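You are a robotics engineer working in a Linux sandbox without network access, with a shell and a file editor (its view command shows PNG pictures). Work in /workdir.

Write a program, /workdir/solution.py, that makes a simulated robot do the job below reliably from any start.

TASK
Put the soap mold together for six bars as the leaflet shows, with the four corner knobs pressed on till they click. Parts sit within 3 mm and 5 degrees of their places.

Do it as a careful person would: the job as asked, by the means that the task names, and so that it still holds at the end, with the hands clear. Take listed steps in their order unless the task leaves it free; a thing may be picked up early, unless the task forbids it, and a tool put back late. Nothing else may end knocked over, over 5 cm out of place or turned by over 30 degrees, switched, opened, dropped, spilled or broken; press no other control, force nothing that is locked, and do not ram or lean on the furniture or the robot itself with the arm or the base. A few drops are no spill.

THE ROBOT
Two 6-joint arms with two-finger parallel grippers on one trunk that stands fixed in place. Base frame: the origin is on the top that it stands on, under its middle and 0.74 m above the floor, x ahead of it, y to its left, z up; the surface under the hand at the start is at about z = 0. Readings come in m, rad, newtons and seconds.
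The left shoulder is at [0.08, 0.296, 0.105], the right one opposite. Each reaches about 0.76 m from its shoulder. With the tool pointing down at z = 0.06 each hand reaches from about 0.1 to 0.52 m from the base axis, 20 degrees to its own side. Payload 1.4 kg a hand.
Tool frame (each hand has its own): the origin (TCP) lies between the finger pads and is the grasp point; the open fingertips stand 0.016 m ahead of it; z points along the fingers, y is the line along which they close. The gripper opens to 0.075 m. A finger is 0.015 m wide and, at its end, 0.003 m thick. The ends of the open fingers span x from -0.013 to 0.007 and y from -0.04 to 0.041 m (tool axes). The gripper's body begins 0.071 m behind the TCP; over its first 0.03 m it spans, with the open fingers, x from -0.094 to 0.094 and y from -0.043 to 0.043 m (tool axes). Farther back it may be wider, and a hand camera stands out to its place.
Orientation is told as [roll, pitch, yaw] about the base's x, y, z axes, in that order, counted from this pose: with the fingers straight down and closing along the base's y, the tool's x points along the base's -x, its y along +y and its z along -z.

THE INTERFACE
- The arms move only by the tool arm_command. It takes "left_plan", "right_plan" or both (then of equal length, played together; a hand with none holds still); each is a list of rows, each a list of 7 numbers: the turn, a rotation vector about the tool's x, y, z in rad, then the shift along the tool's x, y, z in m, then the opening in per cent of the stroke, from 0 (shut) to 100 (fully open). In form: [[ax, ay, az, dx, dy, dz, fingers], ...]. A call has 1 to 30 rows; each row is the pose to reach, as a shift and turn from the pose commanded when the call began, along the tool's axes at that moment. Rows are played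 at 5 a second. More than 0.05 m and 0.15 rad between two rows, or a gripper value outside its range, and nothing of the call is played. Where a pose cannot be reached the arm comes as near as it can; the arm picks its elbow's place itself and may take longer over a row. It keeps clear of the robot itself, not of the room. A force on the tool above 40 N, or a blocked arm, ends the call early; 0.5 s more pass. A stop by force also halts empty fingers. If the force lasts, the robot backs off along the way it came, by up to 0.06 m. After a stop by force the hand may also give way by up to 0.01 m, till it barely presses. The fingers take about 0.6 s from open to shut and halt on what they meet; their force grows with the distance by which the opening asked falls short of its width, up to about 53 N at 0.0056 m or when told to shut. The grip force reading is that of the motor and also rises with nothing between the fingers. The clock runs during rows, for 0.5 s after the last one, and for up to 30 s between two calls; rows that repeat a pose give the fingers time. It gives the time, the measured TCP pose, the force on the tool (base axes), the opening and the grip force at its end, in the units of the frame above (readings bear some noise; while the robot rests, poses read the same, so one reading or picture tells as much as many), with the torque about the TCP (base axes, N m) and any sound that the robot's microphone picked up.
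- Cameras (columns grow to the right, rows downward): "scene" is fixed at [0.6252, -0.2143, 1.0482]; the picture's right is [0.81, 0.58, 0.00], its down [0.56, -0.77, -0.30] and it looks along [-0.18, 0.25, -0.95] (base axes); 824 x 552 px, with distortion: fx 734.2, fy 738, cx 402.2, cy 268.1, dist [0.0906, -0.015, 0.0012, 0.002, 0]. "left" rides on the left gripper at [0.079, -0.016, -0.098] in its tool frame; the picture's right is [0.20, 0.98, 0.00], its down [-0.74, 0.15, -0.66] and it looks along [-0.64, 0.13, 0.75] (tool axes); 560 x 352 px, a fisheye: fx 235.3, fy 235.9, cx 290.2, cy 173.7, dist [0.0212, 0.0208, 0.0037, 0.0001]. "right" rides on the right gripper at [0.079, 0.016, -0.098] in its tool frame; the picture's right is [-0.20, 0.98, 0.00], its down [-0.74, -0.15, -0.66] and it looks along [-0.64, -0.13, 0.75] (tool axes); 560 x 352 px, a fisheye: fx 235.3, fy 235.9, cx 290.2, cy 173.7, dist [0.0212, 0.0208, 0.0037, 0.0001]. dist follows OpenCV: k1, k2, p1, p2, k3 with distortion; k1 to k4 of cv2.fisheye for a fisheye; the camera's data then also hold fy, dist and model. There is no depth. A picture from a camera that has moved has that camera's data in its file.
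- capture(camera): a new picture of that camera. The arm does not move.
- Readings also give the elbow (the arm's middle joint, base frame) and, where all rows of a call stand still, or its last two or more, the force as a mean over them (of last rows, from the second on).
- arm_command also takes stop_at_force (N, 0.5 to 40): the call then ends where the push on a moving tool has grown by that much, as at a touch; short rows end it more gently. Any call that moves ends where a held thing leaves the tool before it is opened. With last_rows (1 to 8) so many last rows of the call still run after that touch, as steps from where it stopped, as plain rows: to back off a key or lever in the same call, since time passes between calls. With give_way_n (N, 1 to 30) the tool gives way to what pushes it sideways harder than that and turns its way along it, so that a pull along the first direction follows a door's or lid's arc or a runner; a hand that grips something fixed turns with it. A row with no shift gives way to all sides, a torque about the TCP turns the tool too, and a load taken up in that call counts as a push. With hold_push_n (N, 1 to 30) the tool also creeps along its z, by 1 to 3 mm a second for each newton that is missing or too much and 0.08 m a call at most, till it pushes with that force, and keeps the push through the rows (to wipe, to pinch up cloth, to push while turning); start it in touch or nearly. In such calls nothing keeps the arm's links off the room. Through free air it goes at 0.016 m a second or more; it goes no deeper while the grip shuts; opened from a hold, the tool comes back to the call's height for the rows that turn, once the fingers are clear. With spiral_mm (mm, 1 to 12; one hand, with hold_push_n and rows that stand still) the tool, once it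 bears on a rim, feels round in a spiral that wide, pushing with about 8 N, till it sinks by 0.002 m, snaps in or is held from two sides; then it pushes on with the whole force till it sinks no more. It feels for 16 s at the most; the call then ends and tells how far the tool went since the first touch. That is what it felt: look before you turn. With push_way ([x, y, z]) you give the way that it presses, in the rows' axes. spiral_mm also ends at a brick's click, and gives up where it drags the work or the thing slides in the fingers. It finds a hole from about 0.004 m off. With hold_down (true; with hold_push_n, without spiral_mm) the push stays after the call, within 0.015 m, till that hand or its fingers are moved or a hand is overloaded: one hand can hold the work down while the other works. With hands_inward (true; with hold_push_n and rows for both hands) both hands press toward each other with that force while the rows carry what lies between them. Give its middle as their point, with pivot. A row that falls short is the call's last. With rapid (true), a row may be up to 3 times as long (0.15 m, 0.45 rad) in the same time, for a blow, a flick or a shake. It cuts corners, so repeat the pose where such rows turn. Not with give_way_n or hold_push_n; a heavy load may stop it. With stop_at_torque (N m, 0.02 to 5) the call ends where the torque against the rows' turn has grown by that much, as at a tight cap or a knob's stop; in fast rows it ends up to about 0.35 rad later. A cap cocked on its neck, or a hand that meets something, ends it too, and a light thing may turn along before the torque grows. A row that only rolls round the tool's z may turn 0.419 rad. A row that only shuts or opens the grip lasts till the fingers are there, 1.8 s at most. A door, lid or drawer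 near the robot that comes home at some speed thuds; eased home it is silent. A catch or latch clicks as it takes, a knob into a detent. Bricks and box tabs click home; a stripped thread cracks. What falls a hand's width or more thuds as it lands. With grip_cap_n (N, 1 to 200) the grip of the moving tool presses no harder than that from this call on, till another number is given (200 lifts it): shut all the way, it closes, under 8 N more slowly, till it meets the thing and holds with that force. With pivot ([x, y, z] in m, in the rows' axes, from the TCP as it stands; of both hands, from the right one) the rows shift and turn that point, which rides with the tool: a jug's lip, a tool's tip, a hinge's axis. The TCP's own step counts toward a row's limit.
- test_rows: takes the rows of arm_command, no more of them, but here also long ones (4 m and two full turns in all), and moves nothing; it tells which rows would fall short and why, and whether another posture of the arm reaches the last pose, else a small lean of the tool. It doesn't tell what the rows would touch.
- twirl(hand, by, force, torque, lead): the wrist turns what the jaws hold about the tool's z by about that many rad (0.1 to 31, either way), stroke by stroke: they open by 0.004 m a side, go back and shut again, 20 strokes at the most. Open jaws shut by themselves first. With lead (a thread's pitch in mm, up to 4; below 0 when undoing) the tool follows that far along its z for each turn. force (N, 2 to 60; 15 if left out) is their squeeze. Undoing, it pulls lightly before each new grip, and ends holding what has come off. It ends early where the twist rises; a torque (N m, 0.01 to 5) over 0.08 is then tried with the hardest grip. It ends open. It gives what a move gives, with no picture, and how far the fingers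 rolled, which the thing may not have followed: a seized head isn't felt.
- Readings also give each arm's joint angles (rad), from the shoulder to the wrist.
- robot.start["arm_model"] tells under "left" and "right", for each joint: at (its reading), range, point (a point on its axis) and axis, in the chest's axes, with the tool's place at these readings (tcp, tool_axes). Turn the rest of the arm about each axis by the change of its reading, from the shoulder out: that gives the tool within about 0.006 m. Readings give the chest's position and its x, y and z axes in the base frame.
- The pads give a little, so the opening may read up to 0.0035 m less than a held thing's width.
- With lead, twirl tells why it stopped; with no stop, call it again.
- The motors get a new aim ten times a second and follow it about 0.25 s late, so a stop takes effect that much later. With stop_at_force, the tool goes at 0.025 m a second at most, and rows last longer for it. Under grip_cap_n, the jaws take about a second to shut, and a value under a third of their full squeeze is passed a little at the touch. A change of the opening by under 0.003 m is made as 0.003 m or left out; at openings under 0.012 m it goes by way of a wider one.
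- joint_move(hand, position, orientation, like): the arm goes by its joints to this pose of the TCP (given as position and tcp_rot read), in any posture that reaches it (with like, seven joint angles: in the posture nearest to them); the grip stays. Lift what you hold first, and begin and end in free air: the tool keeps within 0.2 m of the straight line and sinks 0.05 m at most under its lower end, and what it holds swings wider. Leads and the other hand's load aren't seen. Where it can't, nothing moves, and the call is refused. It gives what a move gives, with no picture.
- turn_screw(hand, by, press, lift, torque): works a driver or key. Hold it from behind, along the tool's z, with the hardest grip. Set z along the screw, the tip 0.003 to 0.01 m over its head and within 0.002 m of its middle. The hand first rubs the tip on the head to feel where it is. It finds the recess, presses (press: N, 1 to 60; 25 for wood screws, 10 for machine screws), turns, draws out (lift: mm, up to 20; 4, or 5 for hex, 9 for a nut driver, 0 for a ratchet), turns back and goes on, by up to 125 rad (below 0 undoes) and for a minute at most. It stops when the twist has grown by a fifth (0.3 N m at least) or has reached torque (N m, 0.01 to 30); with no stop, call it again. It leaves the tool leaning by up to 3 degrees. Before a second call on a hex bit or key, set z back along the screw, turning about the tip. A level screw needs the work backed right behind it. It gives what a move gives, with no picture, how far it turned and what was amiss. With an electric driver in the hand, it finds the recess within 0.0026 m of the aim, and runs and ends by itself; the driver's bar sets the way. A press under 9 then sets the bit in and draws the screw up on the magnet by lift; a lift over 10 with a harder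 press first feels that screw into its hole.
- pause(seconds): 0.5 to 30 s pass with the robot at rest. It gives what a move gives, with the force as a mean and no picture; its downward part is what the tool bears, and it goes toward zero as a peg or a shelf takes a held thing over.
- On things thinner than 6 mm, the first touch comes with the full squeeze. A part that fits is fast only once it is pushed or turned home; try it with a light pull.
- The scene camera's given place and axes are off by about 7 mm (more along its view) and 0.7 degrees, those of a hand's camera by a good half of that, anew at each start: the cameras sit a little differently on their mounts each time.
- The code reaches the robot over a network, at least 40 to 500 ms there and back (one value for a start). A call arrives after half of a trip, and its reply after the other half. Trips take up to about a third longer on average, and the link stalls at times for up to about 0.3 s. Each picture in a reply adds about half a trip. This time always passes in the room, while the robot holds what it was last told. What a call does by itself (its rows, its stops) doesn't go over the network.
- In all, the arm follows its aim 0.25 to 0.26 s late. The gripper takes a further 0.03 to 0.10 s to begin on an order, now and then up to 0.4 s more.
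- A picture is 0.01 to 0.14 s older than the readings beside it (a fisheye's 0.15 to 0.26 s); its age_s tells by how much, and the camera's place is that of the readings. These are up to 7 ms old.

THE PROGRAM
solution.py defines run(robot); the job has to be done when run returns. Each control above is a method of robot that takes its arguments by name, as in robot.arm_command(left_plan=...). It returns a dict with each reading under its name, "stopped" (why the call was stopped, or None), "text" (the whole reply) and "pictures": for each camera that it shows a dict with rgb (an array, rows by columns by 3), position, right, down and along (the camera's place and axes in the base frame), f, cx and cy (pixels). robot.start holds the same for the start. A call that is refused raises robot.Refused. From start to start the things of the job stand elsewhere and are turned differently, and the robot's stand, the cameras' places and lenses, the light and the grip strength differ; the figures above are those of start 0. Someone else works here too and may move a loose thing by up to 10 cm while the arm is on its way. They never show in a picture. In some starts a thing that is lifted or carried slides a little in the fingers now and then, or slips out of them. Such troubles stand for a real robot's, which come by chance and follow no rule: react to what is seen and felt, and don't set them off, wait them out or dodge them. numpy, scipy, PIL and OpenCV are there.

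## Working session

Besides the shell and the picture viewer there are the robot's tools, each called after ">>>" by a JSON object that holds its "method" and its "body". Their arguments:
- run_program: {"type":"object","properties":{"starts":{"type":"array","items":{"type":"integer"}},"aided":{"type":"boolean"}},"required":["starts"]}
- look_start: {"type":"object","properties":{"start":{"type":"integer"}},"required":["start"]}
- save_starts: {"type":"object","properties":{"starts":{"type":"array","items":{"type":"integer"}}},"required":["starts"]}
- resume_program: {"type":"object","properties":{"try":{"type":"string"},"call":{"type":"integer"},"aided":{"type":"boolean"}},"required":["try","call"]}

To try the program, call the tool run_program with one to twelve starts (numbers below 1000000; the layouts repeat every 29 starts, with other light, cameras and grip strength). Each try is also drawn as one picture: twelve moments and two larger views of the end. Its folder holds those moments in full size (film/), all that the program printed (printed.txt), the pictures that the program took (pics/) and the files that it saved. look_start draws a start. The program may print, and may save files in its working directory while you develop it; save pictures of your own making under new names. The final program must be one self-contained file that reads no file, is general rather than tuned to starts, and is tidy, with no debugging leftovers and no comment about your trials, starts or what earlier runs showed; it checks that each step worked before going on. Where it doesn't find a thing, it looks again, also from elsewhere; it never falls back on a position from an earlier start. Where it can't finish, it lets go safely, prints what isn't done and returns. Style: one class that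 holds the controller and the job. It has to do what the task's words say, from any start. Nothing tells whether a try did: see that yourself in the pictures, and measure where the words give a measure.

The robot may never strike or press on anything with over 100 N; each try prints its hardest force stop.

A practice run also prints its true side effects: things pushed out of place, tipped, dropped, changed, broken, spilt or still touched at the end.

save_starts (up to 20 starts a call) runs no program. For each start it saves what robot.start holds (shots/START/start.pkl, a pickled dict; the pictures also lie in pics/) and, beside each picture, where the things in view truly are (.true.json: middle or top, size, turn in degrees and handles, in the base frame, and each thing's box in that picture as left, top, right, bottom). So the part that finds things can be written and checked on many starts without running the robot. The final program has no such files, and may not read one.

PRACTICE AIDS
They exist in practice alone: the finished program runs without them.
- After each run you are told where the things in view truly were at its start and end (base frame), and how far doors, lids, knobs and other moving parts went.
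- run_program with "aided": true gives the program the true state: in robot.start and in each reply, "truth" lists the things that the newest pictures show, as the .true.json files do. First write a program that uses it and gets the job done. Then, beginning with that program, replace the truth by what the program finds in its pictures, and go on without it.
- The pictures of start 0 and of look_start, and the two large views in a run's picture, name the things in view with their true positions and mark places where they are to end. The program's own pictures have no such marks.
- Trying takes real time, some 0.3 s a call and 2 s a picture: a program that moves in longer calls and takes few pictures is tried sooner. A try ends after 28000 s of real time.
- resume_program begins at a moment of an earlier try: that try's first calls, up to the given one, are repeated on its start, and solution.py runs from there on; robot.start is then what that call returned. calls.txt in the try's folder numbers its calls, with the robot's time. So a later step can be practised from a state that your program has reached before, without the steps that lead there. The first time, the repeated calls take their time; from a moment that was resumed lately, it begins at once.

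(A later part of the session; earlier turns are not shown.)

```bash
cd /workdir; sed -n 1,380p src/d_job.py
```

```text
    # ------------------------------------------------------------ planning

    def waiting(self, kind):
        """The parts of a kind that are not in the mold yet."""
        return [name for name in self.things() if name.startswith(kind) and self.frames[name].parent != 'base']

    def free_seats(self, kind):
        taken = [self.frames[name].rest[:3, 3] for name in self.on('base') if name.startswith(kind)]
        return [seat for seat in SEATS[kind] if all(norm(seat[:3, 3] - place) > 0.01 for place in taken)]

    def ranked(self, options):
        """Options, which begin with their merit, from the best on. After setbacks chance has a growing say."""
        whims = 0.03 * self.setbacks * self.random.random(len(options))
        return [options[index] for index in np.argsort(-whims - [option[0] for option in options])]

    def hover_ease(self, hand, tools, height=HOVER):
        return np.minimum(self.ease(hand, tools), self.ease(hand, shift(z=height) @ tools))

    def plate_ease(self, hand, kind, poses):
        """How easily a hand holds a plate at, and hovering over, some poses: by pose, end and tilt."""
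        return self.hover_ease(hand, poses[..., None, None, :, :] @ plate_grips(kind)) - 0.1 * abs(TILTS - 35 * DEG)

    def facing(self):
        """The long board's frame turned so that its x points to the nearer shoulder, and that side's hand."""
        board = self.pose('long board')
        hand = min(SIDE, key=lambda hand: norm(root_of(hand) - board[:3, 3]))
        return max(board @ HALF_TURNS, key=lambda pose: pose[:3, X] @ (root_of(hand) - pose[:3, 3])), hand

    def pull_needed(self):
        """The least shift and turn of the long board after which a hand takes its plates easily, and that hand."""
        def fetching(moves, steepest):
            return np.min([self.plate_ease(hand, part[:-2], moves @ self.pose(part))[..., TILTS < steepest].max((-1, -2))
                           for part in parts], 0)

        (board, hand), parts = self.facing(), self.on('long board')
        if not parts or fetching(EYE, 51 * DEG) > (COMFORT if self.board_home is None else 0.06):
            return EYE, hand
        length, heading, turn = mesh(np.arange(0.03, 0.22, 0.015), np.arange(-24, 25, 8) * DEG, np.arange(-5, 6) * 3 * DEG).T
        moves = board @ planar(length * np.cos(heading), length * np.sin(heading), turn) @ inv(board)
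        room = self.room_at(carry(moves @ board, rim_of('long board')), ['long board', *parts, *self.family('base')])
        merit = np.minimum(fetching(moves, 46 * DEG), 0.25) + 8 * np.minimum(room.min(1), 0.018)
        return moves[(merit - 0.5 * length - 0.25 * abs(heading - turn / 4) - 0.04 * abs(turn)).argmax()], hand

    def workability(self, bases, pull):
        """How easily the hardest of the remaining steps is done, for some poses of the base."""
        eases = []
        for kind in PLATES:
            parts = [(pull if self.frames[name].parent == 'long board' else EYE) @ self.pose(name)
                     for name in self.waiting(kind) if self.frames[name].parent in STANDS]
            fetch = {hand: self.plate_ease(hand, kind, np.array(parts)).max(1).min(0) if parts else 1 for hand in SIDE}
            eases += [np.max([np.minimum(self.plate_ease(hand, kind, bases @ seat), fetch[hand]) for hand in SIDE],
                             (0, 2, 3)) for seat in self.free_seats(kind)]
        for seat in self.free_seats('knob'):
            tops = (bases @ seat)[:, :3, 3] + [0, 0, 0.03]
            eases.append(np.max([self.ease(hand, pinching(tops, heading_to(hand, tops), 25 * DEG)) for hand in SIDE], 0))
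        return np.min(eases, 0)

    def base_room(self, bases):
        """How far the base is from other things and from the table's sides."""
        rim = carry(bases, rim_of('base'))
        return np.minimum(self.room_at(rim, ['base'] + self.on('base')), 0.355 - abs(rim[..., Y])).min(-1)

    def fetch_room(self, bases, pull):
        """How far the base is from where the long board is to go, and from the hand that takes its plates there."""
        rim = carry(inv(pull @ self.facing()[0]) @ bases, rim_of('base'))
        return distance_to(FETCH_ZONE, rim).min(-1) + (not self.on('long board'))

    def base_is_handy(self, pull):
        """Whether the base can stay where it is. The demands fall with each tow, and once the work has begun."""
        base = self.pose('base')[None]
        demand = 0.06 if self.on('base') else max(COMFORT - 0.03 * (self.tows + 1), 0.06)
        return self.workability(base, pull)[0] > demand and self.fetch_room(base, pull)[0] > (pull is not EYE) * 0.015 - 0.01

    def handles(self):
        """Where the base can be towed by: a point on it, the tool's headings there and the width to grip."""
        walls = [self.frames[name].rest for name in self.on('base') if 'wall' in name]
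        if walls:
            return [(wall[:3, 3] + [0, 0, 0.042], yaw_of(wall @ HALF_TURNS), 6 * MM) for wall in walls]
        return [((post - 2 * MM * np.sign(post)) * [1, 1, 0] + [0, 0, 0.057], HEADINGS[::6], 24 * MM) for post in POSTS]

    def plan_tow(self, pull):
        """The tow that brings the base nearest to a good place: hand, grip, its width, the way and its likely end."""
        base = self.pose('base')
        places = mesh(np.arange(0.24, 0.6, 0.02), np.arange(-0.26, 0.3, 0.02), np.arange(0, 180, 10) * DEG)
        places = places[piecewise(lambda some: self.fetch_room(planar(*some.T), pull), places) > 0.025]
        places = places[piecewise(lambda some: self.base_room(planar(*some.T)), places) > 0.025]
        merit = piecewise(lambda some: self.workability(planar(*some.T), pull), places)
        places = places[merit >= min(merit.max() - 0.03, COMFORT + 0.03)]
        moves = mesh(np.arange(-0.3, 0.31, 0.025), np.arange(-0.3, 0.31, 0.025), (-1, 0, 1))
        moves = moves[(norm(moves[:, :2], axis=1) > 0.02) & (norm(moves[:, :2], axis=1) < 0.31)]

        def miss(ends):
            off = np.hypot(norm(ends[:, None, :2, 3] - places[:, :2], axis=2),
                           0.25 * wrap(yaw_of(ends)[:, None] - places[:, 2], np.pi))
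            return np.sort(off, 1)[:, :6].mean(1)

        def crowding(point, moves):
            return sum(np.maximum(0.015 - self.base_room(towed(base, point, moves, swing)), 0).max(1)
                       for swing in (0.8, 1.15, 1.5))

        options = []
        for handle in self.handles():
            ways = towed(base, handle[0], moves)
            costs = piecewise(miss, ways[:, -1]) + 0.05 * norm(moves[:, :2], axis=1) + 0.01 * abs(moves[:, 2])
            some = np.argsort(costs)[:400]
            costs = costs[some] + 2 * piecewise(lambda few: crowding(handle[0], few), moves[some], 100)
            options += [(-cost, handle, way, twist) for cost, way, twist in zip(costs, ways[some], moves[some, 2])]
        for _, handle, way, twist in sorted(options, key=lambda option: -option[0]):
            about = shift(*handle[0])
            leads = way @ about @ spin(Z, twist * np.minimum(np.arange(1, len(way) + 1) * 10, 22) * DEG) @ inv(about)
            hand, grip = self.tow_grip(handle, leads)
            if hand:
                return hand, grip, handle[2], leads, way[-1]
        raise RuntimeError('there is no way to bring the base within reach')

    def tow_grip(self, handle, way):
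        """A free hand and a grip on a handle with which it can follow the base along a way."""
        base, (point, headings, width) = self.pose('base'), handle
        grips = shift(*point) @ pointing(*mesh(headings, np.arange(0, 51, 5) * DEG).T)
        poses = np.r_[(shift(z=0.05) @ base)[None], base[None], way[1::3], shift(z=0.03) @ way[-1:]]
        options = [(min(ease, 0.3) - 0.2 * grip[Z, X] ** 2, hand, grip) for hand in SIDE if not self.on(hand)
                   for ease, grip in zip(self.ease(hand, poses[:, None] @ grips).min(0), grips) if ease > 0.1]
        for _, hand, grip in self.ranked(options):
            joints = joints_for(hand, poses @ grip)
            if (self.clearance(hand, joints[:2], width + SPARE).min() > 0.006
                    and self.clearance(hand, joints, width, self.family('base')).min() > 0.015):
                return hand, grip
        return None, None

    def plan_plate(self, kind):
        """The hand, the plate of a kind and the grip with which one gets into the mold most easily."""
        options, grips = [], plate_grips(kind)
        for hand, part, seat in product(SIDE, self.waiting(kind), self.free_seats(kind)):
            fetch = self.plate_ease(hand, kind, self.pose(part))
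            place = self.plate_ease(hand, kind, self.pose('base') @ seat)
            for end, way, tilt in product(range(2), range(2), range(len(TILTS))):
                ease = min(fetch[end, tilt], place[way, tilt])
                if ease > 0:
                    options.append((min(ease, 0.3) - 0.15 * abs(TILTS[tilt] - 35 * DEG), hand, part, grips[end, tilt],
                                    self.pose('base') @ seat @ grips[way, tilt]))
        for _, hand, part, grip, last in self.ranked(options):
            tools = shift(z=[[0], [HOVER]]) @ np.array([self.pose(part) @ grip, last])
            if self.clearance(hand, joints_for(hand, tools), 0.02, [part]).min() > 2 * MM:
                return hand, part, grip
        raise RuntimeError(f'no hand reaches both a {kind} and its place')

    def choose_seat(self, hand, part):
        """Puts the frame 'seat' where the held part goes most easily into the mold. Tells whether there is a place."""
        options, knob = [], part in KNOBS
        for seat, turn in product(self.free_seats(part[:-2]), spin(Z, HEADINGS) if knob else HALF_TURNS):
            tool = self.pose('base') @ seat @ turn @ inv(self.pose(part, hand))
            joints, ease = joints_for(hand, tool), self.hover_ease(hand, tool, 0.04 if knob else HOVER)
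            room = self.clearance(hand, joints, max(self.gap(hand), 0.02), [part]) if ease > 0.01 else -1
            if room > 0:
                options.append((ease + 20 * min(room, 0.004) - 0.1 * knob * abs(joints[5]), seat @ turn))
        if options:
            self.add('seat', 'base', self.ranked(options)[0][1], spread(0, 0))
        return bool(options)

    def seating(self, hand, kind, grips):
        """For some grips on a plate, how easily a hand brings it to a free seat."""
        seats = np.concatenate([self.pose('base') @ seat @ HALF_TURNS for seat in self.free_seats(kind)])
        return self.hover_ease(hand, seats[:, None] @ grips).max(0)

    def plan_pick(self, part):
        """The hand and the grip with which a plate that lies about is best picked up."""
        kind, options = part[:-2], []
        grips = loose_grips(kind)
        tools = self.pose(part) @ grips
        ways = np.array([backed(tools, 5 * MM), backed(tools, 0.055), shift(z=0.06) @ tools])
        for hand, edges in product(SIDE, (False, True)):
            ease = self.ease(hand, ways).min(0)
            some = np.flatnonzero((ease > 0.03) & (by_edges(grips) == edges) & (tools[:, Z, Z] < 0.2))
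            joints = joints_for(hand, ways[:2, some])
            room = self.clearance(hand, joints, EDGE_GAP if edges else FACE_GAP, [part]).min(0, initial=1)
            ready = well_held(kind, grips[some]) & (self.seating(hand, kind, grips[some]) > 0.05)
            passed = self.seating(OTHER[hand], kind, plate_grips(kind).reshape(-1, 4, 4)).max() > 0.05
            merits = (np.minimum(ease[some], 0.2) + 20 * np.minimum(room, 0.005) + np.where(ready, 0.3, 0.15 * passed)
                      - 0.1 * edges * abs(grips[some, X, Z]))
            options += [(merits[k], hand, grips[some[k]], ready[k]) for k in np.flatnonzero(room > -MM)]
        if not options:
            raise RuntimeError(f'no hand gets at the {part}')
        options = self.ranked(options)[:25]
        return next(((hand, grip) for _, hand, grip, ready in options if ready or self.plan_handover(hand, part, grip)),
                    options[0][1:3])

    def plan_handover(self, giver, part, held):
        """Where one hand, with a given grip, holds a plate out, and the usual grip for the other hand; or None."""
        taker, grips = OTHER[giver], plate_grips(part[:-2]).reshape(-1, 4, 4)
        poses = shift(*self.random.uniform((0.2, -0.15, 0.17), (0.45, 0.15, 0.33), (12000, 3)).T)
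        poses[:, :3, :3] = Rotation.from_quat(self.random.standard_normal((len(poses), 4))).as_matrix()
        gives = poses @ held @ shift(z=[[0], [-0.05]])
        ease = self.ease(giver, gives).min(0)
        poses, gives, ease = poses[ease > 0.15], gives[:, ease > 0.15], ease[ease > 0.15]
        takes = poses[:, None] @ shift(z=[[[0]], [[0.055]]]) @ grips
        ease = np.minimum(self.ease(taker, takes).min(0), ease[:, None])
        merits = np.minimum(ease, 0.4) + 2 * self.seating(taker, part[:-2], grips).clip(0, 0.15)
        merits += 3 * norm(grips[:, :3, 3] - held[:3, 3], axis=1).clip(0, 0.07)
        for _, pose, grip in self.ranked([(merits[index], *index) for index in zip(*np.nonzero(ease > 0.15))])[:200]:
            giving, taking = joints_for(giver, gives[:, pose]), joints_for(taker, takes[:, pose, grip])
            if (self.clearance(giver, giving, OPEN, [part], taking[0]).min() > 2 * MM
                    and min(self.clearance(taker, taking, gap, [part], giving[0]).min() for gap in (0, 0.034)) > 2 * MM
                    and self.room_at(carry(poses[pose], PLATES[part[:-2]].inside), [part]).min() > 0.06):
                return gives[0, pose], grips[grip]

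    # ------------------------------------------------------------ making room to work

    def reach_for(self, hand, name, grip, gap, height):
        """Opens the fingers and brings them down to a grip on a thing, looking from above and from close by."""
        def over(distance):
            if host or name == 'base':
                return self.pose(name) @ shift(z=distance) @ grip
            return backed(self.pose(name) @ grip, distance)

        host, self.opening[hand] = self.frames[name].parent, 100 * gap / OPEN
        self.travel(hand, over(height), alone=host not in SIDE)
        self.look(hand, name, wide=True)
        self.steer(hand, over(0.55 * height))
        self.look(hand, name)
        self.steer(hand, over(0.006))
        for _ in range(3):
            miss = self.steer(hand, over(0))
            if miss < 1.5 * MM:
                break
        log('     reach miss', ((self.pose(hand) - self.pose(name) @ grip)[:3, 3] / MM).round(1))
        if miss > (4 if name in KNOBS else 6) * MM:
            self.barred[hand] += [self.aim(hand, over(0))] * (hand in self.adrift)
            raise RuntimeError(f'the {hand} hand does not get at the {name}')

    def close_on(self, hand, name, width):
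        self.widths[hand] = width
        self.set_gap(hand, 0)
        if not self.holds(hand):
            raise RuntimeError(f'the {hand} hand has not got hold of the {name}')

    def holds(self, hand):
        return max(self.widths[hand] - 3.5 * MM, 1.5 * MM) < self.gap(hand) < self.widths[hand] + 3 * MM

    def tow_base(self, pull):
        """Tows the base towards a place where the remaining steps are within easy reach."""
        hand, grip, width, way, end = self.plan_tow(pull)
        self.reach_for(hand, 'base', grip, width + SPARE, 0.05)
        self.close_on(hand, 'base', width)
        tools = shift(z=0.004) @ way @ grip
        move = (tools[-1] - tools[0])[:3, 3]
        log('   tow plan', end[:2, 3], round(yaw_of(end) / DEG), 'from', self.pose('base')[:2, 3], round(yaw_of(self.pose('base')) / DEG))
        self.tows += 1
        self.follow(hand, self.aim(hand, np.r_[tools, shift(*move / norm(move) * 0.028) @ tools[-1:]]), 0.012, 3)
        self.relax(hand)
        self.set_gap(hand, width + SPARE)
        self.add('base', None, end, spread(FLAT + (8,), (15, 15, 0.2)))
        self.rise(hand, 0.05)

    def pull_board(self, hand, pull):
        """Draws the long board within reach by the near end of one of its plates."""
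        options = []
        for part, turn, tilt in product(self.on('long board'), HALF_TURNS, np.arange(30, 61, 3) * DEG):
            grip = turn @ shift(0.014 - self.frames[part].shape.half, 0, 0.042) @ pointing(0, tilt)
            tools = shift(z=[0, 0.035]) @ self.pose(part) @ grip
            ease = min(*self.ease(hand, tools) + [0, 0.03], 0.15)
            room = min(*self.clearance(hand, joints_for(hand, tools), 0.04, [part]), 0.006)
            options.append((ease + 20 * room - 0.2 * tilt, part, grip))
        _, part, grip = self.ranked(options)[0]
        self.board_home = self.pose('long board') if self.board_home is None else self.board_home
        self.take(hand, part, grip, 0.04, 0.035)
        try:
            self.drag(hand, part, pull @ self.pose('long board'))
            self.glide(hand, self.pose('long board') @ self.in_clips(part) @ inv(self.pose(part, hand)))
            self.relax(hand)
            self.set_gap(hand, 0.03)
        finally:
            self.add(part, 'long board', self.in_clips(part), 2 * IN_CLIPS)
            self.add('long board', None, level(self.pose('long board')), spread(FLAT + (2,), (4, 4, 0.2)))
        self.rise(hand, 0.05)

    def in_clips(self, part):
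        """The upright pose of a plate on its board, as far along its clips as it is now."""
        board, stand = clips_of(part)
        return stand @ shift((inv(stand) @ self.pose(part, board))[X, 3])

    def drag(self, hand, part, goal):
        """Leans the held plate till it jams in its clips and draws the board to a goal with it, a stretch a look."""
        lean, lead = LEAN, np.zeros(3)
        log('   pull', goal[:2, 3], round(yaw_of(goal) / DEG), 'from', self.pose('long board')[:2, 3], round(yaw_of(self.pose('long board')) / DEG))
        for stretch in range(10):
            board, stand, start = level(self.pose('long board')), self.in_clips(part), self.pose(part)[:3, 3]
            left = norm(((goal - board) @ stand)[:2, 3])
            if left < 0.008 or abs(stand[X, 3]) > 0.035:
                return
            turn = np.clip(2 * wrap(yaw_of(goal) - yaw_of(board)), -8 * DEG, 8 * DEG)
            step = ((goal - board) @ stand)[:3, 3] * min(1, 0.035 / left)
            leant = shift(*lead) @ board @ stand @ spin(Z, turn) @ spin(X, lean * np.sign(stand[Y, 3]))
            tools = shift(*np.outer([1] if stretch else [0, 1], step).T) @ leant @ inv(self.pose(part, hand))
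            self.follow(hand, self.aim(hand, tools) + windup(hand, self.joints[hand], start, [0, 0, -3.5]), 0.008, 2)
            moved = (self.pose(part)[:3, 3] - start) * [1, 1, 0]
            self.add('long board', None, level(self.pose(part)) @ inv(level(stand)), spread((0.7, 0.3, 2), (8, 3, 0.5)))
            self.look(hand, 'long board')
            lead = np.clip(lead + 0.6 * (step - moved), -0.025, 0.025)
            now = self.pose(part, 'long board')
            log('     drag', round(lean / DEG, 1), (moved / MM).round(0), (lead / MM).round(0), (to_vector(inv(stand) @ now) / spread(1, 1)).round(1), 'x', round(now[X, 3] / MM), (to_vector(self.pose('long board')) / spread(1, 1)).round(1), self.reading[hand + '_force'])
            if now[Z, 3] > BOARD_TOP + 5 * MM:
                lean -= 1.5 * DEG
            elif abs(now[X, 3] - stand[X, 3]) > 6 * MM:
                lean += 2 * DEG

    def straying(self, board):
        """How far a pose of the long board is from its own place, a turn by 30 degrees counting like 5 cm."""
        home = board if self.board_home is None else self.board_home
        return np.hypot(norm((board - home)[:2, 3]), 0.1 * wrap(yaw_of(board) - yaw_of(home), np.pi))

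    def plan_push(self):
        """The hand and the tool's way that push the long board back, and where it will end; or None if none helps."""
        board, options = self.pose('long board'), []
        if self.straying(board) < 0.035:
            return None
        move = (self.board_home - board)[:3, 3]
        front = max(HALF_TURNS, key=lambda turn: (board @ turn)[:3, X] @ move)
        for short in (0, 0.008, 0.016, 0.024):
            ways = [pushed(board @ front, norm(move) - short, turn) for turn in np.arange(-30, 31, 2) * DEG]
            way = min(ways, key=lambda way: self.straying(way[-1]))
            turn, gain = wrap(yaw_of(way[-1]) - yaw_of(way[0])), self.straying(board) - self.straying(way[-1])
            tips = way @ shift(-0.115, np.clip(-0.085 * turn, -0.022, 0.022), 4 * MM)
            tips = np.r_[tips[:1] @ shift(-0.018), tips[1:] @ spin(Z, 0.15 * turn), tips[-1:] @ shift(0.004)]
            for hand, first, last in product(SIDE, PRESS_TILTS, TILTS[:6]):
                tilts = last + (first - last) * np.linspace(1, 0, len(tips)) ** 2
                tools = tips @ pointing(0, tilts) @ shift(-4 * MM, 0, -16 * MM)
                ease = min(self.ease(hand, tools).min(), self.ease(hand, shift(z=0.04) @ tools[0]), 0.15)
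                if ease > 0.02 and gain > 0.01:
                    room = self.clearance(hand, joints_for(hand, shift(z=0.003) @ tools), OPEN, ['long board']).min()
                    merit = ease + 20 * min(room, 0.002) - 0.1 * (first + last) + 4 * gain
                    options += [(merit, hand, tools, way[-1] @ front)] * int(room > -2 * MM)
        return self.ranked(options)[0][1:] if options else None

    def push_board(self, hand, tools, end):
        """Pushes the long board along a way with the tips of the open fingers."""
        board = self.pose('long board')
        log('   push', hand, np.arccos(-tools[[0, -1], 2, 2]) / DEG, self.ease(hand, tools).min(), 'to', end[:2, 3], round(yaw_of(end) / DEG), 'home', self.board_home[:2, 3], round(yaw_of(self.board_home) / DEG))
        self.opening[hand] = 100
        self.travel(hand, shift(z=0.04) @ tools[0])
        self.look(hand, 'long board')
        tools = self.pose('long board') @ inv(board) @ tools
        self.steer(hand, shift(z=0.01) @ tools[0])
        self.steer(hand, tools[0])
        self.follow(hand, self.aim(hand, tools[1:]) + self.trim[hand], 0.012)
        self.glide(hand, backed(self.pose(hand), 0.025))
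        self.add('long board', None, end, spread(FLAT + (4,), (15, 10, 0.2)))
        self.rise(hand, 0.05)

    # ------------------------------------------------------------ taking and placing

    def take(self, hand, part, grip, gap, height=0.055):
        """Grips a part; from then on it rides with the hand, squared up between the pads."""
        self.reach_for(hand, part, grip, gap, height)
        error = to_vector(self.pose(part, hand) @ grip)
        self.close_on(hand, part, WIDTH if by_edges(grip) else self.frames[part].shape.thickness)
        square = spin(Z, wrap(np.arctan2(-grip[X, Y], grip[Y, Y]), np.pi)) if part in KNOBS else EYE
        self.add(part, hand, from_vector(error * [0, 1, 0, 1, 0, 1]) @ inv(grip) @ square, GRIPPED)

    def holding_at(self, hand, part, height, offset=EYE):
        """The tool poses that hold a part that high over its seat, and off it by some more."""
        return self.pose('seat') @ shift(z=height) @ offset @ inv(self.pose(part, hand))

    def offset(self, part):
        """How a part is turned and shifted against its seat."""
        return to_vector(self.pose(part, 'seat'))

    def height(self, part):
        return self.offset(part)[5]

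    def line_up(self, hand, part, height):
        """Brings a held part down to a height over its seat in steps, each making up for what the last one missed."""
        for above in np.array([11, 7, 3.5, 0]) * MM:
            self.steer(hand, self.holding_at(hand, part, height + above))
            if above == 7 * MM:
                self.look(hand, 'base')
        log('   aligned', (self.offset(part) / spread(1, 1)).round(1))

    def sway(self, hand, part, size):
        """Rubs a held part about over its seat under a light, straight push."""
```

```bash
cd /workdir; sed -n 380,760p src/d_job.py; cat src/e_tail.py
```

```text
        """Rubs a held part about over its seat under a light, straight push."""
        rows = np.arange(1, 31)[:, None]
        waves = np.sin(2 * np.pi * rows / [11, 9, 13, 15, 6.5, 4] + self.random.uniform(0, 6, 6))
        waves *= spread((0.3, 0.4, 0.4), (2, 2, 0.7)) * size * np.sqrt(abs(np.sin(np.pi * rows / len(rows))))
        joints = self.aim(hand, self.holding_at(hand, part, self.height(part), from_vector(waves)))
        self.follow(hand, joints + windup(hand, self.joints[hand], self.pose(part)[:3, 3], [0, 0, -2.5]))
        self.look(hand, 'base')

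    def lower(self, hand, part, low):
        """Lets a held part down towards its seat, swaying it ever wider where it hangs. Tells whether it got low."""
        stuck = 0
        while stuck < 4 and self.height(part) > low + 0.7 * MM * stuck:
            height = self.height(part)
            if stuck:
                self.sway(hand, part, stuck + 0.3)
            else:
                self.glide(hand, self.holding_at(hand, part, max(height - 0.01, low - 0.004)), 0.003)
            log('   down', stuck, (self.offset(part) / spread(1, 1)).round(1))
            stuck = 0 if height - self.height(part) > 2.5 * MM else stuck + 1
        return stuck < 4

    def let_go(self, hand, part, gap):
        """Leaves the held part in its seat in the mold and checks it."""
        self.set_gap(hand, gap)
        self.unchecked = hand, part, self.pose(hand, part), gap
        self.add(part, 'base', self.frames['seat'].rest, spread((1, 1, 0.5), (0.6, 0.6, 3)))
        self.rise(hand, 0.05)
        self.check()

    def check(self):
        """Looks whether the part that was put in last is home. A plate that stands high is taken out again."""
        hand, part, grip, gap = self.unchecked
        if norm(self.pose(hand, part)[:3, 3]) > 0.15:
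            self.travel(hand, shift(z=0.05) @ self.pose(part) @ grip)
        self.look(hand, part)
        self.unchecked = None
        log('   end', part, (self.offset(part) / spread(1, 1)).round(1))
        if part not in KNOBS and self.height(part) + abs(self.offset(part)[Y]) * self.frames[part].shape.half > 3.5 * MM:
            self.take(hand, part, grip, gap)
            self.rise(hand, HOVER, 0.005)

    def deliver(self, hand, part):
        """Puts the held part where it belongs or, if it is badly held for that, sees to it that it is taken anew."""
        has_seat = self.choose_seat(hand, part)
        if self.setbacks > 3 and self.setbacks % 3 == 1:
            self.set_aside(hand, part)
        elif part in KNOBS:
            upright = has_seat and -0.05 < -self.holding_at(hand, part, 0)[Z, X] < 0.7
            self.put_on(hand, part) if upright else self.lay_down(hand, part)
        elif has_seat and self.insert(hand, part):
            self.let_go(hand, part, 0.02)
        else:
            self.hand_over(hand, part)

    def set_aside(self, hand, part):
        """Sets a held part down on a free spot of the table."""
        boxes, held = self.frames[part].shape.boxes, self.pose(part, hand)
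        corners = np.r_[carry(held, mesh(*zip(boxes[:, 0].min(0), boxes[:, 1].max(0)))), [[0, 0, 0.018]]]
        downs = pointing(0, np.arange(-35, 60, 3) * DEG)
        heights = carry(downs, corners)[..., Z]
        down = (heights[:, :-1].mean(1) - heights.min(1)).argmin()
        spots = planar(*mesh(np.arange(0.2, 0.56, 0.03), np.arange(-0.24, 0.25, 0.03), HEADINGS).T, MM - heights[down].min())
        tools = spots @ downs[down]
        tools, gap = tools[self.hover_ease(hand, tools, 0.05) > 0.15], min(self.gap(hand) + 0.018, OPEN)
        rooms = piecewise(lambda some: self.room_at(carry(some, corners), [part]).min(1), tools)
        for _, tool in self.ranked(list(zip(rooms, tools)))[:300]:
            if self.clearance(hand, joints_for(hand, shift(z=0.01) @ tool), gap) > 0.006:
                self.travel(hand, shift(z=0.05) @ tool)
                self.glide(hand, tool)
                self.set_gap(hand, gap)
                self.lose(part)
                return self.rise(hand, 0.07)
        raise RuntimeError(f'there is no place to set the {part} down')

    # ------------------------------------------------------------ the plates

    def fit_plate(self, hand, part, grip, gap):
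        board = self.frames[part].parent
        self.take(hand, part, grip, gap)
        self.relax(hand)
        if board:
            self.doubt(board, spread(FLAT + (1,), (2, 2, 0)))
        self.rise(hand, 0.025, 0.005)
        self.rise(hand, HOVER - 0.02)
        self.check_grip(self.snap(hand), part)
        self.deliver(hand, part)

    def insert(self, hand, part):
        """Lowers the held plate into its seat. Tells whether it is in; if not, it is lifted out."""
        if not well_held(part[:-2], self.pose(hand, part)):
            return False
        height, overs = 0.054, self.holding_at(hand, part, HOVER + np.array([0, 0.01, 0.02]))
        self.travel(hand, overs[np.count_nonzero(self.ease(hand, overs[1:]) > 0.06)])
        self.look(hand, 'base')
        for _ in range(3):
            if not well_held(part[:-2], self.pose(hand, part)):
                break
            self.line_up(hand, part, height)
            if self.lower(hand, part, 1.5 * MM) or self.height(part) < 8 * MM:
                self.relax(hand)
                return True
            height = self.height(part) + 8 * MM
        self.glide(hand, self.holding_at(hand, part, max(self.height(part), HOVER)), 0.005)
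        return False

    def hand_over(self, giver, part):
        """Passes the held plate to the other hand, which takes it with a usual grip."""
        plan, taker = self.plan_handover(giver, part, self.pose(giver, part)), OTHER[giver]
        if not plan:
            return self.set_aside(giver, part)
        log('   handover', (plan[0] @ self.pose(part, giver))[:3].round(2).tolist(), joints_for(giver, plan[0]))
        self.travel(giver, plan[0])
        self.check_grip(self.snap(giver), part)
        self.take(taker, part, plan[1], 0.034)
        self.set_gap(giver, min(self.gap(giver) + 0.022, OPEN))
        self.glide(giver, self.pose(giver) @ shift(z=-0.05))
        self.check_grip(self.snap(taker), part)
        self.park(giver)

    # ------------------------------------------------------------ the knobs

    def knob_grips(self, hand, name, tilts, lifts=(0,)):
        """Clear and easy tool poses that pinch a loose knob's rim: their merit, tilts against its axis and poses."""
        pose = self.pose(name)
        axis = pose[:3, Z] * np.sign(pose[Z, Z] + 1e-9)
        lean = np.arccos(min(axis[Z], 1))
        own = shift(*pose[:3, 3]) @ spin(Z, np.arctan2(axis[Y], axis[X])) @ spin(Y, lean)
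        headings, tilts, lifts = mesh(HEADINGS, tilts, lifts).T
        tools = shift(z=lifts) @ own @ pinching(np.zeros(3), headings, tilts, (3 + 4 * np.sin(lean) ** 2) * MM)
        ways = np.array([backed(tools, distance) for distance in (0, 0.025, 0.05)])
        ease = self.ease(hand, ways).min(0)
        some = np.flatnonzero((ease > 0.05) & (tools[:, Z, Z] < -0.65) & (abs(tools[:, Z, Y]) < 0.6))
        joints = joints_for(hand, ways[:, some])
        room, tight = (self.clearance(hand, joints, gap, [name]).min(0, initial=1) for gap in (KNOB_GAP, TIGHT_GAP))
        leeway = self.leeway(hand, joints - self.bias(hand), KNOB_GAP).min(0, initial=1)
        merit = (np.minimum(ease[some], 0.3) + 15 * np.minimum(room - 0.004, 0) + 10 * np.minimum(leeway - 0.015, 0)
                 - 8 * lifts[some] - 0.15 * abs(tools[some, Z, Y]))
        return merit[tight > 0], tilts[some[tight > 0]], tools[some[tight > 0]]

    def pressing(self, hand):
        """For each tilt, how well a hand presses a knob onto the free post where that is easiest."""
        places = np.array([(self.pose('base') @ seat)[:3, 3] for seat in self.free_seats('knob')])
        ease = self.hover_ease(hand, pinching(places, heading_to(hand, places), PRESS_TILTS[:, None]), 0.04)
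        return np.minimum(ease.max(1), 0.25) - 0.3 * abs(PRESS_TILTS - 15 * DEG)

    def plan_knob(self, name):
        """The best way to take a knob that lies flat straight to a post: merit, hand and the tool's pose."""
        options = []
        for hand in SIDE if self.pose(name)[Z, Z] > 0.98 else ():
            merits = self.pressing(hand)
            for ease, tilt, tool in zip(*self.knob_grips(hand, name, PRESS_TILTS)):
                merit = min(ease, merits[abs(PRESS_TILTS - tilt).argmin()]) - 0.01 * abs(joints_for(hand, tool)[5])
                options += [(merit, hand, tool)] * int(merit > 0.03)
        return self.ranked(options)[0] if options else (0, None, None)

    def laying_spots(self, name):
        """Free places on the boards from where a knob is easy to bring to a post."""
        grid = mesh(np.arange(-0.08, 0.081, 0.02), np.arange(-0.09, 0.091, 0.03), [0.024])
        spots = np.concatenate([carry(self.pose(board), grid) for board in STANDS])
        spots = spots[self.room_at(spots + [0, 0, 0.026], [name]) > 0.0395]
        fetch = np.max([np.minimum(self.ease(hand, pinching(spots, heading_to(hand, spots), PRESS_TILTS[:, None])),
                                   self.pressing(hand)[:, None]).max(0) for hand in SIDE], 0)
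        return spots[fetch > fetch.max() - 0.03]

    def layings(self, hand, held, spots):
        """Tool poses that set a knob, held in some pose, down on one of the spots as flat as may be, with merits."""
        downs = pointing(*mesh(HEADINGS, KNOB_TILTS).T)
        knobs = downs @ held
        lean = np.arccos(np.clip(knobs[:, Z, Z], -1, 1))
        lift = BOARD_TOP + knob_height(lean) + MM - knobs[:, Z, 3]
        some = np.flatnonzero(lean < lean.min() + 25 * DEG)
        spot = spots[self.random.integers(len(spots), size=len(some))]
        tools = shift(spot[:, X], spot[:, Y], lift[some]) @ downs[some]
        ease = self.hover_ease(hand, tools, 0.04)
        merits = np.minimum(ease, 0.2) - 0.3 * np.maximum(lean[some] - 10 * DEG, 0)
        return list(zip(merits[ease > 0.03], tools[ease > 0.03]))

    def can_lay(self, hand, name, tool):
        return self.clearance(hand, joints_for(hand, shift(z=3 * MM) @ tool), KNOB_GAP, [name]) > 0

    def plan_relay(self, name):
        """The hand and the tool's pose with which a knob is best taken to be laid flat where it is easy to fetch."""
        spots = self.laying_spots(name)
        options = [(merit + min(ease - 0.2, 0), hand, tool, end) for hand in SIDE
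                   for ease, _, tool in zip(*self.knob_grips(hand, name, ANY_TILTS, (0, 3 * MM, 6 * MM)))
                   for merit, end in self.layings(hand, inv(tool) @ self.pose(name), spots)]
        for _, hand, tool, end in self.ranked(options):
            if self.can_lay(hand, name, end):
                return hand, tool
        raise RuntimeError(f'no hand gets at the {name}')

    def inspect(self, name):
        """Looks at a spotted knob from close by, with the hand that is likely to take it. Tells whether it is one."""
        (_, hand, tool), place = self.plan_knob(name), self.pose(name)[:3, 3]
        views = self.views_of(place, 0.065, KNOB_GAP)
        for _, hand, tool in self.ranked(views + ([(0.3, hand, backed(tool, 0.05))] if hand else []))[:1]:
            picture = self.view(hand, tool, KNOB_GAP)
            if self.make_out(picture, name):
                self.tell_faces(picture, name)
                return True
        self.mirages.append(place)
        self.frames[name].shape = None
        return False

    def next_knob(self):
        """The handiest of the spotted knobs, seen from close by. If none was spotted, the hands look for one."""
        if self.waiting('knob'):
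            name = max(self.waiting('knob'), key=lambda name: self.plan_knob(name)[0])
            if self.inspect(name):
                return name
            raise RuntimeError(f'the {name} is not where it was expected')
        for picture in self.lookouts():
            self.spot_knobs(picture)
            for name in self.waiting('knob'):
                if self.inspect(name):
                    return name
        self.mirages.clear()
        raise RuntimeError('no loose knob can be found')

    def tell_faces(self, picture, name):
        """Turns a knob's frame over if the picture shows that its hole is on the other side. Tells whether it did."""
        eye = self.pose(picture.camera, name)[:3, 3]
        wrong = abs(eye[Z]) > 0.4 * norm(eye) and self.hole_shows(picture, name) != (eye[Z] < 0)
        if wrong:
            self.add(name, None, self.pose(name) @ spin(Y, np.pi), spread((3, 3, 0), 2))
        return wrong

    def fit_knob(self):
        """Takes the handiest knob: straight to a post if it can be, else to a better place."""
        name = self.next_knob()
        merit, hand, tool = self.plan_knob(name)
        log('   knob plan', name, round(merit, 2), hand, self.pose(name)[:3, 3], self.pose(name)[:3, 2])
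        if hand:
            self.take_knob(hand, name, tool)
            return self.deliver(hand, name)
        for _ in range(2):
            hand, tool = self.plan_relay(name)
            self.travel(hand, backed(tool, 0.05))
            if not self.tell_faces(self.look(hand, name, wide=True), name):
                self.take_knob(hand, name, tool)
                return self.lay_down(hand, name)
        raise RuntimeError(f'it is not clear which way round the {name} lies')

    def take_knob(self, hand, name, tool):
        wide, tight = (self.clearance(hand, joints_for(hand, tool), gap, [name]) for gap in (KNOB_GAP, TIGHT_GAP))
        self.take(hand, name, inv(self.pose(name)) @ tool, TIGHT_GAP if min(tight, 0.008) > wide + 2 * MM else KNOB_GAP, 0.05)
        tool = self.pose(hand)
        self.follow(hand, self.aim(hand, np.array([shift(z=0.008) @ tool, backed(tool, 0.045)])), 0.008)

    def lay_down(self, hand, name):
        """Sets the held knob down, as flat as may be, where it is easy to fetch."""
        spots = self.laying_spots(name)
        options = [option for _ in range(5) for option in self.layings(hand, self.pose(name, hand), spots)]
        end = next((tool for _, tool in self.ranked(options) if self.can_lay(hand, name, tool)), None)
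        if end is None:
            raise RuntimeError(f'there is no place to lay the {name} down')
        self.travel(hand, shift(z=0.04) @ end)
        self.steer(hand, shift(z=0.01) @ end)
        self.glide(hand, end)
        self.set_gap(hand, KNOB_GAP)
        self.add(name, None, self.pose(name), spread(5, 3))
        self.rise(hand, 0.04)

    def put_on(self, hand, name):
        """Sets the held knob on its pin and presses it home."""
        self.travel(hand, self.holding_at(hand, name, 0.035))
        self.look(hand, 'base')
        self.heard = ''
        for _ in range(3):
            self.line_up(hand, name, 0.0135)
            if self.lower(hand, name, 5 * MM) and self.press(hand, name):
                return self.let_go(hand, name, KNOB_GAP)
        self.rise(hand, 0.04)
        self.lay_down(hand, name)
        raise RuntimeError(f'the {name} does not go onto its pin')

    def clicked(self):
        return 'snap' in self.heard or 'click' in self.heard

    def press(self, hand, name):
        """Presses a held knob down its pin ever harder. Tells whether it has clicked."""
        joints, force = self.aim(hand, self.holding_at(hand, name, 0)), 0
        newton = windup(hand, joints, self.pose(name)[:3, 3], [0, 0, -1])
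        while force < 36 and not self.clicked():
            self.follow(hand, joints + np.outer(force + np.linspace(0, 4, 4)[1:], newton))
            force += 4
        log('   pressed', force, self.clicked(), (self.offset(name) / spread(1, 1)).round(1), self.reading[hand + '_force'])
        self.follow(hand, joints + np.outer(np.linspace(force, 0, 8)[1:], newton))
        return self.clicked()

    # ------------------------------------------------------------ the job

    def left_to_do(self):
        return [kind for kind in SEATS for _ in self.free_seats(kind)]

    def advance(self):
        """Does the step that the state of the job calls for. Tells whether there was one."""
        kinds, (pull, puller) = self.left_to_do(), self.pull_needed()
        loads = [(hand, part) for hand in SIDE for part in self.on(hand)]
        loose = [part for part in self.on(None) if kinds and part[:-2] == kinds[0] != 'knob']
        if self.unchecked:
            self.check()
        elif loose and not loads:
            hand, grip = self.plan_pick(loose[0])
            log('   pick', hand, grip[:3].round(3).tolist())
            self.fit_plate(hand, loose[0], grip, EDGE_GAP if by_edges(grip) else FACE_GAP)
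        elif kinds and not self.base_is_handy(pull):
            self.tow_base(pull)
        elif loads:
            self.deliver(*loads[0])
        elif pull is not EYE:
            self.pull_board(puller, pull)
        elif kinds and kinds[0] in PLATES:
            self.fit_plate(*self.plan_plate(kinds[0]), 0.034)
        elif push := self.plan_push():
            self.push_board(*push)
        elif kinds:
            self.fit_knob()
        else:
            return False
        return True

    def withdraw(self, hand):
        """After a mishap: keeps a part that is still held, lets go of anything else and lifts the hand."""
        for part in self.on(hand):
            if not self.holds(hand):
                self.lose(part)
        if not self.on(hand) and self.opening[hand] == 0:
            self.relax(hand)
            self.set_gap(hand, min(self.gap(hand) + 0.014, OPEN))
        if self.pose(hand)[Z, 3] < 0.15:
            self.relax(hand)
            slants = mesh(*[(-0.6, -0.3, 0, 0.3, 0.6)] * 2, [1])
            ways = shift(*np.multiply.outer(slants.T, (0.015, 0.03, 0.05))) @ self.pose(hand)
            rooms = np.minimum(self.clearance(hand, joints_for(hand, ways)), 0.1 * self.ease(hand, ways)).clip(-1, 0.01)
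            merits = 10 * (rooms.sum(1) - 0.01 * norm(slants[:, :2], axis=1))
            self.glide(hand, self.ranked(list(zip(merits, ways[:, -1])))[0][1])
            self.rise(hand, max(0.15 - self.pose(hand)[Z, 3], 0))

    def give_up(self, reason):
        """Empties and parks the hands, and tells what is not done."""
        undone = self.left_to_do() + ['the long board is not back in its place'] * (self.board_home is not None and bool(self.straying(self.pose('long board')) > 0.05))
        for hand in SIDE:
            try:
                self.withdraw(hand)
                for part in self.on(hand):
                    self.set_aside(hand, part)
                self.park(hand)
            except (RuntimeError, self.robot.Refused) as error:
                undone.append(str(error))
        print(f"Gave up, as {reason or 'nothing brings the job on'}. Not done: {', '.join(undone)}.")

    def run(self):
        self.prepare()
        least, steps, mishap = np.inf, 0, None
        while self.setbacks < 8 and steps < 16:
            try:
                for hand in SIDE if mishap else ():
                    self.withdraw(hand)
                mishap = None
                self.survey()
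                if not self.advance():
                    return print('The mold is put together.')
            except (RuntimeError, self.robot.Refused) as error:
                mishap = error
                self.setbacks += 1
                log('!! mishap', error)
                self.mishap_hook()
            steps += 1
            if len(self.left_to_do()) < least:
                least, steps, self.setbacks = len(self.left_to_do()), 0, 0
                self.barred = {hand: [] for hand in SIDE}
        self.give_up(mishap)


def run(robot):
    MoldAssembler(robot).run()
```

```bash
cd /workdir; cat dev/hook.py; cat dev/sumry.sh; cat dev/k6.py; cat dev/lib.py
```

```text
# ======== development hooks ========
import time as _time, traceback as _tb, pickle as _pk
np.set_printoptions(precision=3, suppress=True, linewidth=170)
cv2.setNumThreads(1)
_LOG = open('log.txt', 'w')
TRUTH = open('truth.txt', 'w')
TRACE = open('trace.txt', 'w')
def log(*a):
    print(*a, file=_LOG, flush=True)
def _overlay(m, pic, names, s=2):
    im = cv2.resize(np.uint8(pic.rgb[:, :, ::-1]), None, fx=s, fy=s, interpolation=cv2.INTER_CUBIC)
    for k, n in enumerate(names):
        p, st = m.outline(pic, n)
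        if len(p):
            for u in m.imaged(pic, n, p, st).pixels:
                cv2.circle(im, (int((u[0] + .5) * s), int((u[1] + .5) * s)), 1,
                           [(0, 0, 255), (255, 0, 0), (0, 255, 255), (255, 0, 255)][k % 4], -1)
    return im
class _Rob:
    def __init__(s, r):
        s.r, s.start, s.Refused, s.n, s.truth = r, r.start, r.Refused, 0, r.start.get('truth')
    def __getattr__(s, k):
        f = getattr(s.r, k)
        def g(**kw):
            rep = f(**kw)
            s.n += 1
            if 'truth' in rep and k == 'capture':
                s.truth = rep['truth']
                T = s.truth['things'] if isinstance(s.truth, dict) else s.truth
                print(s.n, kw['camera'], ' | '.join(f"{t['name']} {t.get('centre')} {t.get('yaw')} {t.get('tilt')}" for t in T), file=TRUTH, flush=True)
            if k == 'arm_command' and TRACE: print(s.n, round(rep['clock'], 1), *[x for h in SIDE if h + '_plan' in kw for x in (h, rep[h + '_position'], rep[h + '_tcp_rot'], rep[h + '_force'], rep[h + '_finger_gap'])], file=TRACE, flush=True)
            extra = [l for l in rep.get('text', '').split('\n') if any(w in l.lower() for w in ('sound', 'heard', 'click', 'thud', 'microph', 'short', 'slip'))]
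            if extra or rep.get('stopped'): log(f'   #{s.n} {k}', rep.get('stopped'), extra)
            return rep
        return g
_Base = MoldAssembler
class MoldAssembler(_Base):
    count = 0
    def __init__(self, robot):
        _Base.__init__(self, _Rob(robot))
    def snap(self, camera):
        pic = _Base.snap(self, camera)
        pic.n = self.robot.n
        return pic
    def dump(self, tag):
        d = {k: v for k, v in self.__dict__.items() if k not in ('robot', 'orderly', 'rnd')}
        d['orderly'] = None
        d['frames'] = {k: Data(slot=f.slot, parent=f.parent, rest=f.rest, shape=next((('P', a) for a, b in PLATES.items() if b is f.shape), None) or next((('S', a) for a, b in SHAPES.items() if b is f.shape), None) or (('K', 0) if f.shape is KNOB else None)) for k, f in self.frames.items()}
        _pk.dump(d, open(f'state_{tag}.pkl', 'wb'))
    def match(self, picture, names):
        if getattr(picture, 'dumped', 0) == 0 and DUMP:
            picture.dumped = 1
            self.dump(f'{picture.n:03d}')
            _pk.dump((picture.camera, picture.lens, names), open(f'pic_{picture.n:03d}.pkl', 'wb'))
        return _Base.match(self, picture, names)
    def learn(self, picture, names, fit=None):
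        fit = fit or self.match(picture, names)
        good = _Base.learn(self, picture, names, fit)
        log(f'  #{picture.n} t={self.reading["clock"]:.0f} {picture.camera}:', ' '.join(f'{n.replace(" ", "_")}={fit.quality[n]:.2f}/{fit.counts[n]}' for n in names if fit.counts[n] > 7))
        cv2.imwrite(f'o{picture.n:03d}.jpg', _overlay(self, picture, names))
        return good
    def mishap_hook(self):
        log(''.join(_tb.format_exc().split('\n')[-8:-2:3]))
        for c in ('scene', 'left', 'right'):
            if c == 'scene' or abs(self.joints[c] - self.homes[c]).max() > 0.1:
                p = self.snap(c)
                cv2.imwrite(f'm{p.n:03d}_{c}.jpg', _overlay(self, p, self.things()))
        self.mishaps = getattr(self, 'mishaps', 0) + 1
        if self.mishaps > MAX_MISHAPS: raise KeyError('too many mishaps')
    def look(self, hand, *needed, **kw):
        try:
            return _Base.look(self, hand, *needed, **kw)
        except RuntimeError:
            log('  look failed', needed)
            raise
def _traced(name):
    f = getattr(_Base, name)
    def g(self, *a, **k):
        t = _time.process_time()
        log(f'> {name} #{self.robot.n} t={self.reading["clock"]:.0f}', [x for x in a if isinstance(x, (str, int, float))])
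        r = f(self, *a, **k)
        if name == 'survey':
            log('   at', ' | '.join(f'{n} {self.pose(n)[:2, 3]} {yaw_of(self.pose(n)) / DEG:.0f}' for n in list(SHAPES)[:3]), 'knobs', len(self.waiting('knob')))
        return r
    setattr(MoldAssembler, name, g)
for _n in ('survey', 'tow_base', 'pull_board', 'fit_plate', 'insert', 'reach_for', 'fit_knob', 'push_board', 'put_on', 'hand_over', 'set_aside', 'find_plate', 'lay_down', 'withdraw', 'inspect'):
    if hasattr(_Base, _n): _traced(_n)
DUMP = True
MAX_MISHAPS = 5
def run(robot):
    m = MoldAssembler(robot)
    try:
        m.run()
    except Exception:
        log(_tb.format_exc())
        print(_tb.format_exc().split('\n')[-2])
        for c in ('scene', 'left', 'right'):
            p = m.snap(c)
            cv2.imwrite(f'fail_{c}.jpg', _overlay(m, p, m.things()))
    import resource; log('rss', resource.getrusage(0).ru_maxrss // 1024, 'calls', m.robot.n, 'clock', m.reading['clock'], 'cpu', _time.process_time())
def resumed(robot, run, n):
    """the assembler as it stood at picture call n of an earlier run"""
    m = MoldAssembler.__new__(MoldAssembler)
    m.__dict__.update(_pk.load(open(f'/workdir/runs/{run}/state_{n:03d}.pkl', 'rb')))
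    for f in m.frames.values():
        f.shape = None if f.shape is None else {'P': PLATES, 'S': SHAPES, 'K': {0: KNOB}}[f.shape[0]][f.shape[1]]
    m.robot = _Rob(robot)
    m.robot.n = n
    return m
def true_of(m, word):
    T = m.robot.truth['things'] if isinstance(m.robot.truth, dict) else m.robot.truth
    return [(t['name'], t.get('centre'), t.get('yaw'), t.get('tilt')) for t in T if word in t['name']]
#!/bin/bash
# usage: sumry.sh RUN
for d in /workdir/runs/$1_*; do
  echo "== $(basename $d) $(tail -1 $d/printed.txt | cut -c1-150) | $(tail -1 $d/log.txt | cut -c1-60)"
  echo "   tows $(grep -c '^> tow_base' $d/log.txt) pulls $(grep -c '^> pull_board' $d/log.txt) pushes $(grep -c '^> push_board' $d/log.txt) lays $(grep -c '^> lay_down' $d/log.txt) sways $(grep -c 'down [1-4]' $d/log.txt) press $(grep pressed $d/log.txt | awk '{printf "%s%s ",$2,($3=="True"?"":"!")}') ends $(grep '^   end' $d/log.txt | sed 's/.* \(-\?[0-9.]*\) *\]/\1/' | tr '\n' ' ')"
  grep -n -E "!!|#[0-9]+ (arm|joint).*(stopped|reach|thud|left|slip)" $d/log.txt | cut -c1-190 | head -8
done
from lib import *
m,pic,_=replay('024_start123',391); m.widths={}
name='knob 0'
for hand in SIDE:
    pose=m.pose(name)
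    axis = pose[:3, Z]; lean = np.arccos(min(axis[Z], 1))
    own = shift(*pose[:3, 3]) @ spin(Z, np.arctan2(axis[Y], axis[X])) @ spin(Y, lean)
    headings, tilts, lifts = mesh(np.arange(0,360,7.5)*DEG, ANY_TILTS, (0,.003,.006)).T
    tools = shift(z=lifts) @ own @ pinching(np.zeros(3), headings, tilts, (3 + 4 * np.sin(lean) ** 2) * MM)
    ways = np.array([backed(tools, distance) for distance in (0, 0.025, 0.05)])
    ease = m.ease(hand, ways).min(0)
    some = np.flatnonzero((ease > 0.02) & (tools[:, Z, Z] < -0.3))
    joints = joints_for(hand, ways[:, some])
    lee=m.leeway(hand,joints-m.bias(hand),TIGHT_GAP).min(0)
    L=MoldAssembler.leeway; MoldAssembler.leeway=lambda *a:np.ones(a[2].shape[:-1])
    room=m.clearance(hand,joints,TIGHT_GAP,[name]).min(0); MoldAssembler.leeway=L
    print(hand,len(some),(room>0).sum(),((room>0)&(lee>0)).sum())
    for i in np.argsort(-np.minimum(lee,3*room))[:8]: k=some[i];print('  ',(lee[i]*1e3).round(1),(room[i]*1e3).round(1),ease[k].round(2),'lift',lifts[k],'z',tools[k,:3,Z].round(2),'y',tools[k,:3,Y].round(2))
    print(len(m.knob_grips(hand,name,ANY_TILTS,(0,.003,.006))[0]))
import sys,os,glob,pickle,json,time,cv2,numpy as np
sys.path.insert(0,'/workdir/dev')
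np.set_printoptions(precision=3,suppress=True,linewidth=170)
src=''.join(open(f).read() for f in sorted(glob.glob('/workdir/src/[a-e]_*.py')))
open('/tmp/sol.py','w').write(src)
exec(compile(src,'/tmp/sol.py','exec'))
from mont import mont
class Fake:
    def __init__(s,n): s.start=pickle.load(open(f'/workdir/shots/{n}/start.pkl','rb'));s.true=json.load(open(f'/workdir/shots/{n}/pics/000_scene.true.json'))['things']
    def capture(s,camera): return {'pictures':s.start['pictures']}
def overlay(m,pic,names,s=2):
    im=cv2.resize(np.uint8(pic.rgb[:,:,::-1]),None,fx=s,fy=s,interpolation=cv2.INTER_CUBIC)
    for k,n in enumerate(names):
        p,st=m.outline(pic,n)
        if len(p):
            for u in m.imaged(pic,n,p,st).pixels: cv2.circle(im,(int((u[0]+.5)*s),int((u[1]+.5)*s)),1 if s>1.5 else 0,[(0,0,255),(255,0,0),(0,255,255),(255,0,255)][k%4],-1)
    return im
def replay(run,n):
    """the assembler as it was before the picture of call n was matched"""
    d=glob.glob(f'/workdir/runs/{run:03d}_*' if isinstance(run,int) else f'/workdir/runs/{run}')[0]
    m=MoldAssembler.__new__(MoldAssembler);m.__dict__.update(pickle.load(open(f'{d}/state_{n:03d}.pkl','rb')))
    for k,f in m.frames.items():
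        s=f.shape; f.shape=None if s is None else {'P':PLATES,'S':SHAPES,'K':{0:KNOB}}[s[0]][s[1]]
    for h in SIDE:
        if h+' fingers' in m.frames: m.frames[h+' fingers'].shape=finger_shape(h)
    cam,lens,names=pickle.load(open(f'{d}/pic_{n:03d}.pkl','rb'))
    return m,develop(cam,lens),names
def relcov(m,a,b,pt):
    (A,ta),(B,tb)=m.locate(a),m.locate(b);t=ta-tb;p=carry(A,np.array([pt]))[0]
    J=B[:3,:3].T@(t[3:]+np.cross(t[:3].T,p).T);return np.sqrt(np.diag(J@m.cov@J.T))
def log(*a): print(*a)
```

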